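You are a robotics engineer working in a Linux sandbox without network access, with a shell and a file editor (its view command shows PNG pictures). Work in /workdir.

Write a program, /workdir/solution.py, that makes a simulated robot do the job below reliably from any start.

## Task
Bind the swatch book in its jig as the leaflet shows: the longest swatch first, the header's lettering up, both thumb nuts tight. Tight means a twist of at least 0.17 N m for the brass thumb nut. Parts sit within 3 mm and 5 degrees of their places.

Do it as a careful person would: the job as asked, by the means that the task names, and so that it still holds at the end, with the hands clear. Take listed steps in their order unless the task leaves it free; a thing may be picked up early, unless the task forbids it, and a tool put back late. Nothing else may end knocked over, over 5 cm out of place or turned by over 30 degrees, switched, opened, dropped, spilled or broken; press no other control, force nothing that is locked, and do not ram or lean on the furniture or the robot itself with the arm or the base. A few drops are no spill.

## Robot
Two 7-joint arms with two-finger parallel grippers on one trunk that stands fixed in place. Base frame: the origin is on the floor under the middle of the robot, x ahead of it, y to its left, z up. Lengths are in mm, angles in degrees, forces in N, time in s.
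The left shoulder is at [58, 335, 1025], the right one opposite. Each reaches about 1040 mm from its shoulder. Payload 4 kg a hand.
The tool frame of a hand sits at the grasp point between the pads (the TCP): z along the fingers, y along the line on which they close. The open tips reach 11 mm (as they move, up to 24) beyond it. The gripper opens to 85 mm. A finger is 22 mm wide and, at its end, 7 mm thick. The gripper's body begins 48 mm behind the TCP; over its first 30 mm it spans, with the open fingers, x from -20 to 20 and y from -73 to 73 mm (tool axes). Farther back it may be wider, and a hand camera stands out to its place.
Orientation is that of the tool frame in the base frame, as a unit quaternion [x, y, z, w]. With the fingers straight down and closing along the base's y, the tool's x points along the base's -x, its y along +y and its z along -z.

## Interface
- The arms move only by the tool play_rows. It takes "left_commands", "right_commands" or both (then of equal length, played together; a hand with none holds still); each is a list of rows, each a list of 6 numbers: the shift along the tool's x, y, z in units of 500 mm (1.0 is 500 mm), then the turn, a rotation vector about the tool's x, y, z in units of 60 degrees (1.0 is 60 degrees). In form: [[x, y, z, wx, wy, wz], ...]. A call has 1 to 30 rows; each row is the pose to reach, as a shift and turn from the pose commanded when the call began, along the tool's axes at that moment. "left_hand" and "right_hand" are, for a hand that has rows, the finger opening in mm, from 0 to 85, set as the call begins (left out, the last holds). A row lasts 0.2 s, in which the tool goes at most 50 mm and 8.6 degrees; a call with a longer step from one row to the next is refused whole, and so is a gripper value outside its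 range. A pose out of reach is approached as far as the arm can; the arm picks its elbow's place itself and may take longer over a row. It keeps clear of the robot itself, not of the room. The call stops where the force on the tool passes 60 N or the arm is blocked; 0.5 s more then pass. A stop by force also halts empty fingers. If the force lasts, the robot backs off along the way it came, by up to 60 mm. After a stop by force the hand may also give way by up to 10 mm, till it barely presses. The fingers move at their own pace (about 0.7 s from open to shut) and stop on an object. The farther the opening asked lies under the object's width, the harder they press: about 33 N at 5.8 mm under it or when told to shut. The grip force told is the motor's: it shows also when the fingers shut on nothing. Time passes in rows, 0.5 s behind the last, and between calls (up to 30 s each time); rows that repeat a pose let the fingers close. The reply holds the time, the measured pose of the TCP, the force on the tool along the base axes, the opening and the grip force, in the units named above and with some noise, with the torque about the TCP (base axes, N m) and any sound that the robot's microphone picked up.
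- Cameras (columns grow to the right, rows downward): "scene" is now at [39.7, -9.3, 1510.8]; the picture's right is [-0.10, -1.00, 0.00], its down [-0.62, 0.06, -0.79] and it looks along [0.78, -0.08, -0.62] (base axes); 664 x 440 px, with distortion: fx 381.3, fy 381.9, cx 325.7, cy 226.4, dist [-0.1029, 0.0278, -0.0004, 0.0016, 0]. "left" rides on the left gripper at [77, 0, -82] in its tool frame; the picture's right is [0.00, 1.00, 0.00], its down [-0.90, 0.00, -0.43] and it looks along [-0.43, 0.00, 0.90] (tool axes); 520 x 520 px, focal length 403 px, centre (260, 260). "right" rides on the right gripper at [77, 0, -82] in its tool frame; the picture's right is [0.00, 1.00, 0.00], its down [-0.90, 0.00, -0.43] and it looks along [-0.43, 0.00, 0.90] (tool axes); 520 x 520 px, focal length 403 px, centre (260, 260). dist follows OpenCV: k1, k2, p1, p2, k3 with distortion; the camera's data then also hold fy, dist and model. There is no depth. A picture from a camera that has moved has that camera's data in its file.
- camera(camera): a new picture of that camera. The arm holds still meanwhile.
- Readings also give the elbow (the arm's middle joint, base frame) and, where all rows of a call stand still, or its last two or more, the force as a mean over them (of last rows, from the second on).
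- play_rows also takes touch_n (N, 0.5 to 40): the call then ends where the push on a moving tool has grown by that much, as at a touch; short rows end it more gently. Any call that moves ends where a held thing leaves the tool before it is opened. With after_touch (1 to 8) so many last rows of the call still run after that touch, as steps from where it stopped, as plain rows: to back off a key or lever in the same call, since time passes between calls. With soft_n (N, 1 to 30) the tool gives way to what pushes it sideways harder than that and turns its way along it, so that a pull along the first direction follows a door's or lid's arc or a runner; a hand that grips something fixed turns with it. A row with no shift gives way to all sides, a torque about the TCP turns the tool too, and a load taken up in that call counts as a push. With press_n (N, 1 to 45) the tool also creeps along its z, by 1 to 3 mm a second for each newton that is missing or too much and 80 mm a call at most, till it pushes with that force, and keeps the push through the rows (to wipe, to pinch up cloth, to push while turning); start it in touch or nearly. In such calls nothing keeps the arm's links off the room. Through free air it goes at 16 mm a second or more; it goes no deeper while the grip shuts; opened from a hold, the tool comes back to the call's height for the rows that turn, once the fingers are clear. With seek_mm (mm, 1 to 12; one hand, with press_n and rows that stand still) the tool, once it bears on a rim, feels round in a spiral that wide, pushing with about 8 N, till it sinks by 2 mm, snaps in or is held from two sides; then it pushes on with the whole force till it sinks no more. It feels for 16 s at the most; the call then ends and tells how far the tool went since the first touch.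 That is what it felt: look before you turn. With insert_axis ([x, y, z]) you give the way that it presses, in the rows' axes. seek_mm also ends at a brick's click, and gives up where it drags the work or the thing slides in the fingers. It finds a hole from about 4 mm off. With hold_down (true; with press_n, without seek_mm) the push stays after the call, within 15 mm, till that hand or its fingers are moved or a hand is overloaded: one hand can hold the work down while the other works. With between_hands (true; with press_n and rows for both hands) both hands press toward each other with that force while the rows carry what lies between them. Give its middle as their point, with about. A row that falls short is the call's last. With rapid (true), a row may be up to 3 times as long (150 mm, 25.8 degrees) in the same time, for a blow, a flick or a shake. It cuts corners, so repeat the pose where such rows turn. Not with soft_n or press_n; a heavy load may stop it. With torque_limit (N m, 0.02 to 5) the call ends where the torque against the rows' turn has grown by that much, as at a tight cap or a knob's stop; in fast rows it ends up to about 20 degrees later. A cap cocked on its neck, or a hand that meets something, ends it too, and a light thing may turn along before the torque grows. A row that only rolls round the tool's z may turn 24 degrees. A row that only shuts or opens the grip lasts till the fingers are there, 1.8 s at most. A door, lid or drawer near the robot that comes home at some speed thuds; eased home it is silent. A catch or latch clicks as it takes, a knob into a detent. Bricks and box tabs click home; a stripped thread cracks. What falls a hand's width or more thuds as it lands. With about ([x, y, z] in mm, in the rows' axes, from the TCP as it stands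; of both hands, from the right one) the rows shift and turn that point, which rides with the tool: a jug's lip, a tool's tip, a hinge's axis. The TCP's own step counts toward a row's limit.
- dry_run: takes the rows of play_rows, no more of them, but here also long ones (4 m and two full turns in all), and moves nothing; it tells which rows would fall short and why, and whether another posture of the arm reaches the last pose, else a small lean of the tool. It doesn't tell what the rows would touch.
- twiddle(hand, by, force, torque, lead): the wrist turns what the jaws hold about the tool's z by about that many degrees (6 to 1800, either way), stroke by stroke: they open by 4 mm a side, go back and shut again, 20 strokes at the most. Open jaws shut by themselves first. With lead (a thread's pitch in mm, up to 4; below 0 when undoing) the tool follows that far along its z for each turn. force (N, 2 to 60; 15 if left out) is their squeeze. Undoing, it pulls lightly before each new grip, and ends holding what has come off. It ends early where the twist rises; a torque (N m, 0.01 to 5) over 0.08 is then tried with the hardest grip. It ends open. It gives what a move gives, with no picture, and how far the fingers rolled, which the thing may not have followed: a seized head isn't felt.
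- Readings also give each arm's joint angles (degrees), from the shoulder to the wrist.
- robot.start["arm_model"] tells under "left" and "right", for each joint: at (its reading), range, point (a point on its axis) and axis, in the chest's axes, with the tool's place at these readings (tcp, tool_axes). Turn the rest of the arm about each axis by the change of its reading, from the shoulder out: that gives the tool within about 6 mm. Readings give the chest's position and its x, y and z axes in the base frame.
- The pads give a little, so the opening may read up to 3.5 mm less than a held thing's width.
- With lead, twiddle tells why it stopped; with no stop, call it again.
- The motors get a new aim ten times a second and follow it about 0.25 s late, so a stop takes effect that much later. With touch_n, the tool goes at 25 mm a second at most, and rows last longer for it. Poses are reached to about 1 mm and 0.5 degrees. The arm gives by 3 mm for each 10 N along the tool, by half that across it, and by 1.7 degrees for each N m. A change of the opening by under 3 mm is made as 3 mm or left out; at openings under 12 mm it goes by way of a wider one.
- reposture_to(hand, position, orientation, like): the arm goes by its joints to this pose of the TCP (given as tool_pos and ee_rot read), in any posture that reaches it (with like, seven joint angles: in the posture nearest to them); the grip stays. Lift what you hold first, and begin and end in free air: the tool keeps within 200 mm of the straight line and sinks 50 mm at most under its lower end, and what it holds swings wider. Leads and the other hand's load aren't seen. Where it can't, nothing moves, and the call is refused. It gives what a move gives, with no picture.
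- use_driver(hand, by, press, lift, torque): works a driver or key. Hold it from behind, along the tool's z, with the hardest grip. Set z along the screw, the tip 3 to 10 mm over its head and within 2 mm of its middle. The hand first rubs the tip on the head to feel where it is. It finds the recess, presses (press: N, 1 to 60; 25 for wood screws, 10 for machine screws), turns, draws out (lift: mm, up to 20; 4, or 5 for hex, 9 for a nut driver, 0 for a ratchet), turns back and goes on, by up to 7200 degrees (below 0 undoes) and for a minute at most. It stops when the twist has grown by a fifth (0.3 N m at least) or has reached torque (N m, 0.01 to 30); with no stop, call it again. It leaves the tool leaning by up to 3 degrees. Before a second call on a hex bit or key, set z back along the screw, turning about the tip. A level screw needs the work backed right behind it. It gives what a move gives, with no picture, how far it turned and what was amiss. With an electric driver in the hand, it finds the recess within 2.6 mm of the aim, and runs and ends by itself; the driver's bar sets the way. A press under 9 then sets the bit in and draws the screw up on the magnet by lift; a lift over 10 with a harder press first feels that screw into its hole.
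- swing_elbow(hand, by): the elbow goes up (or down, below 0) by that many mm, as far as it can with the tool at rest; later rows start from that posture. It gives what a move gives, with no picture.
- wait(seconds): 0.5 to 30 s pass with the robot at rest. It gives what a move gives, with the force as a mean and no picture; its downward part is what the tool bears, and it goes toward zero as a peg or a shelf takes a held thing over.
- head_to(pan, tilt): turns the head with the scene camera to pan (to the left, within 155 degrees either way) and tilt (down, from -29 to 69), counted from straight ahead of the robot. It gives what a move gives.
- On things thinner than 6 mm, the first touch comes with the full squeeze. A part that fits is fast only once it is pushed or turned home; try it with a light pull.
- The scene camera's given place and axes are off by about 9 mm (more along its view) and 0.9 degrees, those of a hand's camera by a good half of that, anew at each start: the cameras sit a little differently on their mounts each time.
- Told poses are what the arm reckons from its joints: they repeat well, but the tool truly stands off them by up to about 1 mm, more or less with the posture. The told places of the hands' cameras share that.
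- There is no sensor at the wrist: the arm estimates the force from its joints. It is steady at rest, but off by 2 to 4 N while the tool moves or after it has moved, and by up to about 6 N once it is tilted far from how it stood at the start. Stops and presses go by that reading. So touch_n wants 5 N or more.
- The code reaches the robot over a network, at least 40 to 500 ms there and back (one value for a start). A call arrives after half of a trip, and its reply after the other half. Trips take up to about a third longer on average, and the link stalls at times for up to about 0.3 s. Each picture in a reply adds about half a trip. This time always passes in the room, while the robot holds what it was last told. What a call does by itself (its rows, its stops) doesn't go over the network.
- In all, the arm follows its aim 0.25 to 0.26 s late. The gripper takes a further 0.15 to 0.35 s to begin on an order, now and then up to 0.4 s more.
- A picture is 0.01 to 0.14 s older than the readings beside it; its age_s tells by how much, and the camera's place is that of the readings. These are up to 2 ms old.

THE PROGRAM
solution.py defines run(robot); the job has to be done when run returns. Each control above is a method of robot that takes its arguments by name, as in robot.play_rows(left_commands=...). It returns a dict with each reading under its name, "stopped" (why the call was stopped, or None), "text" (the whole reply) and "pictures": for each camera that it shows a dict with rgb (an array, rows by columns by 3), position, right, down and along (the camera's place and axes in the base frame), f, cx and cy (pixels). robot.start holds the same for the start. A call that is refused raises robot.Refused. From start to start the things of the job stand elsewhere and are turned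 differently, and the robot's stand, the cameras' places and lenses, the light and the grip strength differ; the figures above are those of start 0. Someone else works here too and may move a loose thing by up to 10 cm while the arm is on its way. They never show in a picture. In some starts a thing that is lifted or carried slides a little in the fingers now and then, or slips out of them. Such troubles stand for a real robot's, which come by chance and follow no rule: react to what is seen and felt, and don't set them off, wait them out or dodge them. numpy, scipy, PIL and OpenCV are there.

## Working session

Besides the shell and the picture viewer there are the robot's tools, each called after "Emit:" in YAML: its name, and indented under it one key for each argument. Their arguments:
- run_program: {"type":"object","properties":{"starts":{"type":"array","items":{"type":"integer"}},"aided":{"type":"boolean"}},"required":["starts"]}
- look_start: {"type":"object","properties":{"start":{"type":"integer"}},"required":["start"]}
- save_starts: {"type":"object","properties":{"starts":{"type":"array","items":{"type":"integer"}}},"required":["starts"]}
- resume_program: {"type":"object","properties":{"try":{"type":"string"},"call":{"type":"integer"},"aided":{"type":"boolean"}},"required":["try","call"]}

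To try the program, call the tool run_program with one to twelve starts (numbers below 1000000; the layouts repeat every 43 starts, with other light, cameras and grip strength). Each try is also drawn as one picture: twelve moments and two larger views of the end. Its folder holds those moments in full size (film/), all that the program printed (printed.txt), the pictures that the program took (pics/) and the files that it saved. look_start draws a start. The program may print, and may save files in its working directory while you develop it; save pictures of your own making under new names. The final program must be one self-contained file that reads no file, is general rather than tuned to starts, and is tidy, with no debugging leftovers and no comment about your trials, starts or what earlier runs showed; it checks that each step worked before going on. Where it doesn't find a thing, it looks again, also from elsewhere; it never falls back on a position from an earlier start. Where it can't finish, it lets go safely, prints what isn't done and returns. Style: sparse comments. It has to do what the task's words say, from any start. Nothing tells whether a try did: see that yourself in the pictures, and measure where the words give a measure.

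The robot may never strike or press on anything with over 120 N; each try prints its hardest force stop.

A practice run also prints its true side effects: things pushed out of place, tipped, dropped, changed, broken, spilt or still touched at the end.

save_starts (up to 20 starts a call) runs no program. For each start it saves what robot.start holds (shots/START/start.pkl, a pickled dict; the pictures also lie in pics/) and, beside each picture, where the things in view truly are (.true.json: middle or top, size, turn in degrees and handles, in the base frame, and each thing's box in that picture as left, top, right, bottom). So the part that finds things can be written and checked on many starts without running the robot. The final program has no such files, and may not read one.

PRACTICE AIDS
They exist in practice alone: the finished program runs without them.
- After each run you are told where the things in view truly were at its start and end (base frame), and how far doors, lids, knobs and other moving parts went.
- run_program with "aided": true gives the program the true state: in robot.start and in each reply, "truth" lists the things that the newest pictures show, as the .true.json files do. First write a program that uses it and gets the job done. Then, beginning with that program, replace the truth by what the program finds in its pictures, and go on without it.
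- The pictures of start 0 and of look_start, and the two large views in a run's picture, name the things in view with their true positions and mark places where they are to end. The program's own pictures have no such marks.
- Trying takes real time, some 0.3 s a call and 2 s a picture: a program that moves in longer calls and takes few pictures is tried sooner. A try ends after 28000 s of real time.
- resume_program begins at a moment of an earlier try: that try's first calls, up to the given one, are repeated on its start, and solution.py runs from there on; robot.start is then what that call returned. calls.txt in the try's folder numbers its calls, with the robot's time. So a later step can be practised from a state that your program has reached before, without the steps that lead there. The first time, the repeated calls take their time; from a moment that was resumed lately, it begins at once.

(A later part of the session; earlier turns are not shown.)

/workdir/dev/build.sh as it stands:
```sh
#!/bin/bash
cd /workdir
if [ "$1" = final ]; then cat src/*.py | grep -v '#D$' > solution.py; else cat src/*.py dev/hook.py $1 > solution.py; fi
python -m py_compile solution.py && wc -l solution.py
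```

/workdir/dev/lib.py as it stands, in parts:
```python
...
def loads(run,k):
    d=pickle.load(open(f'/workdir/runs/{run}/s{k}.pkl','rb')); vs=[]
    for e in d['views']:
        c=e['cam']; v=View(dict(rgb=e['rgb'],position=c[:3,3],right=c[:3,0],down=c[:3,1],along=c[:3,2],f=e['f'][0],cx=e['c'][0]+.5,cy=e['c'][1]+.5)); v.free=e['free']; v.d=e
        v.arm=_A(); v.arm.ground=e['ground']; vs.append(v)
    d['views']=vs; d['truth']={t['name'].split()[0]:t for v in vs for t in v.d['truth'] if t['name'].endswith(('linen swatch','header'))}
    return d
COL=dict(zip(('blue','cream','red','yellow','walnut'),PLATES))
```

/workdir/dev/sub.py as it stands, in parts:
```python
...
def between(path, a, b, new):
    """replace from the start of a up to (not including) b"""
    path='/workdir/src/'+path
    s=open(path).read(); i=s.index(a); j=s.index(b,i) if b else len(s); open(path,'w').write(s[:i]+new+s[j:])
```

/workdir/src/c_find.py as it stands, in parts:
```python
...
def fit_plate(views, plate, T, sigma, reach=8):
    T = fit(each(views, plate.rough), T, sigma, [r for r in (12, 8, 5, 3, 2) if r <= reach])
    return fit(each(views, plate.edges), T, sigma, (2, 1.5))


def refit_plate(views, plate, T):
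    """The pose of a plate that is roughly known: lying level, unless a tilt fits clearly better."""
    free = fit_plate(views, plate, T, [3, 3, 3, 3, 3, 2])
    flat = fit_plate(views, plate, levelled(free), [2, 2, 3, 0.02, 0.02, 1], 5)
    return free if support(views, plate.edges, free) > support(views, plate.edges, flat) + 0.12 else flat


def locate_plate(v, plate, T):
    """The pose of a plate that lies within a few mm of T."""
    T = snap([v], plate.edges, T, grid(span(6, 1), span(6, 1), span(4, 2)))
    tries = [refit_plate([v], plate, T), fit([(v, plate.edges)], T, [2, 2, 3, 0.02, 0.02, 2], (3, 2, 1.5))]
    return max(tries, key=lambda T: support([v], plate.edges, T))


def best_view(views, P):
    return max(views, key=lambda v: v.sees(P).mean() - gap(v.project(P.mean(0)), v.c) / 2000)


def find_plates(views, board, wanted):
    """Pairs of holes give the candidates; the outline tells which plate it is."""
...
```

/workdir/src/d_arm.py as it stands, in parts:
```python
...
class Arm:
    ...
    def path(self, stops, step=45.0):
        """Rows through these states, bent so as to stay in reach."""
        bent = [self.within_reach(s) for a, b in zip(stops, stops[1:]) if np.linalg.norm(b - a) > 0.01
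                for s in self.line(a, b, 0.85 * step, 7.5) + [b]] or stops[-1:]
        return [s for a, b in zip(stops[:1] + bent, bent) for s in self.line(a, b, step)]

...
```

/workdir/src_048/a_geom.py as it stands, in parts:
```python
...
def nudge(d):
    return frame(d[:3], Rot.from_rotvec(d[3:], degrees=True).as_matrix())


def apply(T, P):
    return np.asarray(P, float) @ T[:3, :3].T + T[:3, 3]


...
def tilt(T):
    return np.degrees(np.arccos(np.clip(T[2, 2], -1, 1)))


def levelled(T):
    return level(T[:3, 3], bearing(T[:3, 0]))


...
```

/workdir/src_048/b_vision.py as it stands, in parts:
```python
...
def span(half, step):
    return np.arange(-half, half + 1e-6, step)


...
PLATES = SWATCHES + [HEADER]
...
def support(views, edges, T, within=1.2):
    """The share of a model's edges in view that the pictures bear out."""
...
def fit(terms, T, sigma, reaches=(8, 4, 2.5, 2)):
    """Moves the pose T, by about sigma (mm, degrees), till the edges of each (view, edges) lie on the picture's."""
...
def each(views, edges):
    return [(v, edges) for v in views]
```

```bash
cd /workdir/dev && python - <<'EOF'
from sub import *
between('c_find.py','def refit_plate','def locate_plate','''def refit_plate(views, plate, T):
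    """The pose of a plate that is roughly known: lying level, unless a tilt fits clearly better."""
    def quality(T):
        return support(views, plate.edges, T)

    tries = [fit_plate(views, plate, T, [3, 3, 3, 3, 3, 2])]
    flat = fit_plate(views, plate, levelled(tries[0]), [2, 2, 3, 0.02, 0.02, 1], 5)
    if quality(flat) > 0.95:
        return flat
    T = fit(each(views, hole_edges), flat, [3, 3, 10, 0.1, 0.1, 2], (4, 3, 2))
    tries += [fit_plate(views, plate, T @ nudge([0, 0, 0, roll, 0, 0]), [3, 3, 8, 8, 4, 2], 5) for roll in span(30, 15)]
    T = max(tries, key=quality)
    return T if quality(T) > quality(flat) + 0.12 or quality(T) > 0.99 and tilt(T) > 6 else flat


''')
EOF
cat > t34.py <<'EOF'
from lib import *
import os
for f in sorted(glob.glob('/workdir/runs/054*')):
    run=f.split('/')[-1]; last=None
    for k in range(1,30):
        if not os.path.exists(f'{f}/s{k}.pkl'): break
        d=loads(run,k); name=list(COL)[d['stack']]; p=COL[name]; t=d['truth'].get(name)
        if t is None or (name,t['centre'])==last: continue
        last=(name,t['centre'])
        s=f"{run} {k} {name} tilt {t['tilt']}"
        L=find_plates(d['views'],d['board'],PLATES[d['stack']:])
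        if p in L:
            T=L[p]; c=apply(T,[p.head-p.length/2,0,-p.thick/2]); v=best_view(d['views'],apply(T,p.rim[:,:3]))
            s+=f" | est {(c-t['centre']).round(1)} tilt {tilt(T):.1f} q {support([v],p.edges,T):.2f}"
        s+=' others '+str([round(tilt(T)) for q,T in L.items() if q is not p])
        print(s)
EOF
time python t34.py; awk 'length>120' ../src/*.py | grep -v '#D$'
```

```text
054_start860 1 blue tilt 2 | est [ 0.  -0.3  0.5] tilt 0.0 q 1.00 others [0, 0]
054_start861 1 blue tilt 0 | est [0.5 0.4 0.4] tilt 0.0 q 1.00 others [0, 0, 0, 0]
054_start862 1 blue tilt 7 | est [ 0.2 -0.1  0. ] tilt 7.0 q 1.00 others [0, 0, 0]
054_start862 2 cream tilt 16 | est [-1.8 -0.1  0.4] tilt 15.7 q 1.00 others [0, 0, 0]
054_start862 3 red tilt 28 | est [-1.9 -0.4 -0.1] tilt 28.7 q 1.00 others [0, 0]
054_start863 1 blue tilt 0 | est [-0.   0.  -0.3] tilt 0.0 q 1.00 others [0, 0, 0, 0]
054_start863 2 cream tilt 0 | est [-0.3  0.5 -0.3] tilt 0.0 q 0.98 others [0, 0, 0]
054_start863 3 red tilt 24 | est [-0.9 -0.1 -0.8] tilt 24.9 q 1.00 others [0, 0]
054_start864 1 blue tilt 0 | est [-1.7  1.2 -0.3] tilt 0.0 q 1.00 others [0, 0, 0]
054_start864 2 cream tilt 17 | est [-1.8  0.5 -1.3] tilt 16.6 q 0.95 others [0, 0, 0]
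054_start865 1 blue tilt 13 | est [-0.1  0.1 -0.2] tilt 14.8 q 0.99 others [0, 0, 0, 0]
054_start865 3 cream tilt 22 | est [ 0.   0.4 -0.8] tilt 22.9 q 1.00 others [0, 0, 0]
054_start866 1 blue tilt 1 | est [0.8 0.  0.4] tilt 0.0 q 1.00 others [0, 0]
054_start866 2 blue tilt 1 | est [0.5 0.5 1.4] tilt 0.0 q 1.00 others [0, 0, 0]
054_start866 3 cream tilt 18 | est [0.7 0.3 1.1] tilt 18.9 q 1.00 others [0, 0, 0]
054_start867 1 blue tilt 13 | est [-0.1  0.4  0.3] tilt 14.0 q 1.00 others [0, 0, 0, 0]
054_start867 2 cream tilt 18 | est [0.1 0.2 0. ] tilt 18.3 q 1.00 others [0, 0, 0]
054_start868 1 blue tilt 6 | est [-0.2  0.   0.1] tilt 0.0 q 1.00 others [0, 0, 0, 0]
054_start869 1 blue tilt 6 | est [-1.2  0.2 -0. ] tilt 5.9 q 1.00 others [0, 0, 0, 0]
054_start869 2 cream tilt 9 | est [-1.1  0.3 -0.5] tilt 10.4 q 1.00 others [0, 0, 0]
054_start870 1 blue tilt 7 | est [-0.3 -2.7 -2. ] tilt 0.0 q 0.94 others [0, 0, 0]
054_start870 2 cream tilt 0 | est [-0.5 -0.6  0.5] tilt 0.0 q 1.00 others [0, 0, 0]
054_start871 1 blue tilt 0 | est [0.1 0.7 0.2] tilt 0.0 q 1.00 others [0, 0, 0]
054_start871 2 cream tilt 4 | est [ 0.1  0.5 -0.1] tilt 3.1 q 1.00 others [0, 0, 0]
054_start871 3 red tilt 15 | est [-0.6  1.   0.4] tilt 16.6 q 1.00 others [0, 0]
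054_start871 4 yellow tilt 32 | est [-0.7 -0.7 -1.7] tilt 33.5 q 1.00 others [0]
real	1m10.676s
user	1m9.437s
sys	0m1.596s
```

```bash
cd /workdir && dev/build.sh dev/x_drop.py
```

```text
1809 solution.py
```

Emit:
run_program:
  starts: [860,861,862,863,864,865]
  aided: true

```text
start 860: the program ran to its end; ended at 1155 s after 718 calls; force stops 0; side effects: none; picture: runs/055_start860/film.png
truly, at the start (base frame, mm): blue linen swatch middle [750.0, 245.0, 763.0], turned -180.0 degrees; cream linen swatch middle [750.0, -215.0, 763.0], turned -180.0 degrees; red linen swatch middle [750.0, 155.0, 763.0], turned -180.0 degrees; yellow linen swatch middle [750.0, -305.0, 763.0], turned -180.0 degrees; walnut header middle [670.0, 20.0, 764.0], turned -90.0 degrees; brass thumb nut middle [649.0, -123.0, 759.0], turned -144.0 degrees; brass thumb nut middle [604.0, -182.0, 759.0], turned 3.0 degrees
truly, at the end (base frame, mm): blue linen swatch middle [779.0, -22.0, 763.0], turned -89.0 degrees; cream linen swatch middle [779.0, -5.0, 769.0], turned -90.0 degrees; red linen swatch middle [779.0, 12.0, 775.0], turned -90.0 degrees; yellow linen swatch middle [779.0, 30.0, 781.0], turned -91.0 degrees; walnut header middle [778.0, 45.0, 788.0], turned -90.0 degrees; brass thumb nut middle [649.0, -123.0, 759.0], turned -144.0 degrees; brass thumb nut middle [604.0, -182.0, 759.0], turned 3.0 degrees; yellow air stapler magazine slide middle [414.0, 868.0, 762.0], slid to 0.0 (shut 0.0, open 110.0); yellow air stapler middle [433.0, 931.0, 762.0], turned -82.0 degrees
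truly, parts that move: yellow air stapler magazine slide slides from 0 (shut) to 110 (open) mm: 0 at the start, 0 to 0 on the way, 0 at the end; yellow air stapler trigger turns from 0 (shut) to 14 (open) degrees: -0 at the start, -0 to -0 on the way, -0 at the end
225 mm swatch None
190 mm swatch None
155 mm swatch None
120 mm swatch None
header None

start 861: the program ran to its end; ended at 1234 s after 712 calls; force stops 0; side effects: none; picture: runs/055_start861/film.png
truly, at the start (base frame, mm): blue linen swatch middle [650.0, 195.0, 763.0], turned 180.0 degrees; cream linen swatch middle [650.0, -265.0, 763.0], turned 180.0 degrees; red linen swatch middle [650.0, 105.0, 763.0], turned 180.0 degrees; yellow linen swatch middle [650.0, -355.0, 763.0], turned 180.0 degrees; walnut header middle [570.0, -30.0, 764.0], turned -90.0 degrees; brass thumb nut middle [535.0, 121.0, 759.0], turned -32.0 degrees; brass thumb nut middle [744.0, -333.0, 759.0], turned -142.0 degrees; binding jig middle [650.0, -80.0, 750.0], turned -90.0 degrees; swatch book back middle [680.0, -80.0, 778.0], turned -90.0 degrees
truly, at the end (base frame, mm): blue linen swatch middle [683.0, -72.0, 763.0], turned -89.0 degrees; cream linen swatch middle [683.0, -54.0, 769.0], turned -89.0 degrees; red linen swatch middle [682.0, -37.0, 775.0], turned -89.0 degrees; yellow linen swatch middle [681.0, -18.0, 781.0], turned -89.0 degrees; walnut header middle [682.0, -5.0, 788.0], turned -90.0 degrees; brass thumb nut middle [535.0, 121.0, 759.0], turned -32.0 degrees; brass thumb nut middle [744.0, -333.0, 759.0], turned -142.0 degrees; seat foam middle [830.0, 600.0, 772.0]; bare seat pad middle [830.0, 600.0, 747.0], turned -94.0 degrees
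225 mm swatch None
190 mm swatch None
155 mm swatch None
120 mm swatch None
header None

start 862: the program ran to its end; ended at 1091 s after 564 calls; force stops 0; side effects: none; picture: runs/055_start862/film.png
truly, at the start (base frame, mm): blue linen swatch middle [650.0, 145.0, 763.0], turned 180.0 degrees; cream linen swatch middle [650.0, -315.0, 763.0], turned 180.0 degrees; red linen swatch middle [650.0, 55.0, 763.0], turned 180.0 degrees; yellow linen swatch middle [650.0, -405.0, 763.0], turned 180.0 degrees; walnut header middle [570.0, -80.0, 764.0], turned -90.0 degrees; brass thumb nut middle [550.0, -153.0, 759.0], turned 86.0 degrees; brass thumb nut middle [536.0, 20.0, 759.0], turned -35.0 degrees; binding jig middle [650.0, -130.0, 750.0], turned -90.0 degrees; swatch book back middle [680.0, -130.0, 778.0], turned -90.0 degrees
truly, at the end (base frame, mm): blue linen swatch middle [683.0, -121.0, 763.0], turned -88.0 degrees; cream linen swatch middle [683.0, -104.0, 769.0], turned -88.0 degrees; red linen swatch middle [682.0, -86.0, 775.0], turned -90.0 degrees; yellow linen swatch middle [682.0, -69.0, 781.0], turned -90.0 degrees; walnut header middle [682.0, -54.0, 788.0], turned -90.0 degrees; brass thumb nut middle [550.0, -153.0, 759.0], turned 86.0 degrees; brass thumb nut middle [536.0, 20.0, 759.0], turned -35.0 degrees; seat foam middle [830.0, 550.0, 772.0]; bare seat pad middle [830.0, 550.0, 747.0], turned -94.0 degrees
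225 mm swatch None
190 mm swatch None
155 mm swatch None
120 mm swatch None
header None

start 863: the program ran to its end; ended at 1276 s after 634 calls; force stops 1, the hardest at 60 N; side effects: none; picture: runs/055_start863/film.png
truly, at the start (base frame, mm): blue linen swatch middle [650.0, 295.0, 763.0], turned 180.0 degrees; cream linen swatch middle [650.0, -165.0, 763.0], turned 180.0 degrees; red linen swatch middle [650.0, 205.0, 763.0], turned 180.0 degrees; yellow linen swatch middle [650.0, -255.0, 763.0], turned 180.0 degrees; walnut header middle [570.0, 70.0, 764.0], turned -90.0 degrees; brass thumb nut middle [489.0, -27.0, 749.0], turned 168.0 degrees; brass thumb nut middle [617.0, -56.0, 759.0], turned 91.0 degrees; binding jig middle [650.0, 20.0, 750.0], turned -90.0 degrees; swatch book back middle [680.0, 20.0, 778.0], turned -90.0 degrees
truly, at the end (base frame, mm): blue linen swatch middle [682.0, 30.0, 763.0], turned -89.0 degrees; cream linen swatch middle [682.0, 47.0, 769.0], turned -88.0 degrees; red linen swatch middle [616.0, 13.0, 755.0], turned -92.0 degrees; yellow linen swatch middle [650.0, -255.0, 763.0], turned 180.0 degrees; walnut header middle [570.0, 70.0, 764.0], turned -90.0 degrees; brass thumb nut middle [489.0, -27.0, 749.0], turned 167.0 degrees; brass thumb nut middle [602.0, -100.0, 759.0], turned 101.0 degrees; seat foam middle [830.0, 700.0, 772.0]; bare seat pad middle [830.0, 700.0, 747.0], turned -94.0 degrees
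225 mm swatch None
190 mm swatch None
155 mm swatch it is out of reach

start 864: the program ran to its end; ended at 1308 s after 573 calls; force stops 0; side effects: none; picture: runs/055_start864/film.png
truly, at the start (base frame, mm): blue linen swatch middle [700.0, 195.0, 763.0], turned 180.0 degrees; cream linen swatch middle [700.0, -265.0, 763.0], turned 180.0 degrees; red linen swatch middle [700.0, 105.0, 763.0], turned 180.0 degrees; yellow linen swatch middle [700.0, -355.0, 763.0], turned 180.0 degrees; walnut header middle [620.0, -30.0, 764.0], turned -90.0 degrees; brass thumb nut middle [558.0, -76.0, 759.0], turned 110.0 degrees; brass thumb nut middle [569.0, -206.0, 759.0], turned 36.0 degrees; binding jig middle [700.0, -80.0, 750.0], turned -90.0 degrees; swatch book back middle [730.0, -80.0, 778.0], turned -90.0 degrees
truly, at the end (base frame, mm): blue linen swatch middle [733.0, -73.0, 763.0], turned -88.0 degrees; cream linen swatch middle [682.0, -72.0, 762.0], turned -88.0 degrees; red linen swatch middle [700.0, 104.0, 763.0], turned -179.0 degrees; yellow linen swatch middle [700.0, -356.0, 763.0], turned 180.0 degrees; walnut header middle [620.0, -31.0, 764.0], turned -90.0 degrees; brass thumb nut middle [558.0, -77.0, 759.0], turned 110.0 degrees; brass thumb nut middle [569.0, -207.0, 759.0], turned 36.0 degrees
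225 mm swatch None
190 mm swatch it is out of reach

start 865: the program ran to its end; ended at 1048 s after 591 calls; force stops 0; side effects: none; picture: runs/055_start865/film.png
truly, at the start (base frame, mm): blue linen swatch middle [750.0, 195.0, 763.0], turned 180.0 degrees; cream linen swatch middle [750.0, -265.0, 763.0], turned 180.0 degrees; red linen swatch middle [750.0, 105.0, 763.0], turned 180.0 degrees; yellow linen swatch middle [750.0, -355.0, 763.0], turned 180.0 degrees; walnut header middle [670.0, -30.0, 764.0], turned -90.0 degrees; brass thumb nut middle [640.0, 118.0, 759.0], turned 127.0 degrees; brass thumb nut middle [654.0, -383.0, 759.0], turned 8.0 degrees; binding jig middle [750.0, -80.0, 750.0], turned -90.0 degrees; swatch book back middle [780.0, -80.0, 778.0], turned -90.0 degrees
truly, at the end (base frame, mm): blue linen swatch middle [781.0, -71.0, 763.0], turned -89.0 degrees; cream linen swatch middle [781.0, -53.0, 769.0], turned -90.0 degrees; red linen swatch middle [781.0, -36.0, 775.0], turned -90.0 degrees; yellow linen swatch middle [781.0, -18.0, 781.0], turned -89.0 degrees; walnut header middle [781.0, -4.0, 788.0], turned 90.0 degrees; brass thumb nut middle [640.0, 118.0, 759.0], turned 127.0 degrees; brass thumb nut middle [654.0, -383.0, 759.0], turned 8.0 degrees
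225 mm swatch None
190 mm swatch None
155 mm swatch None
120 mm swatch None
header None
```

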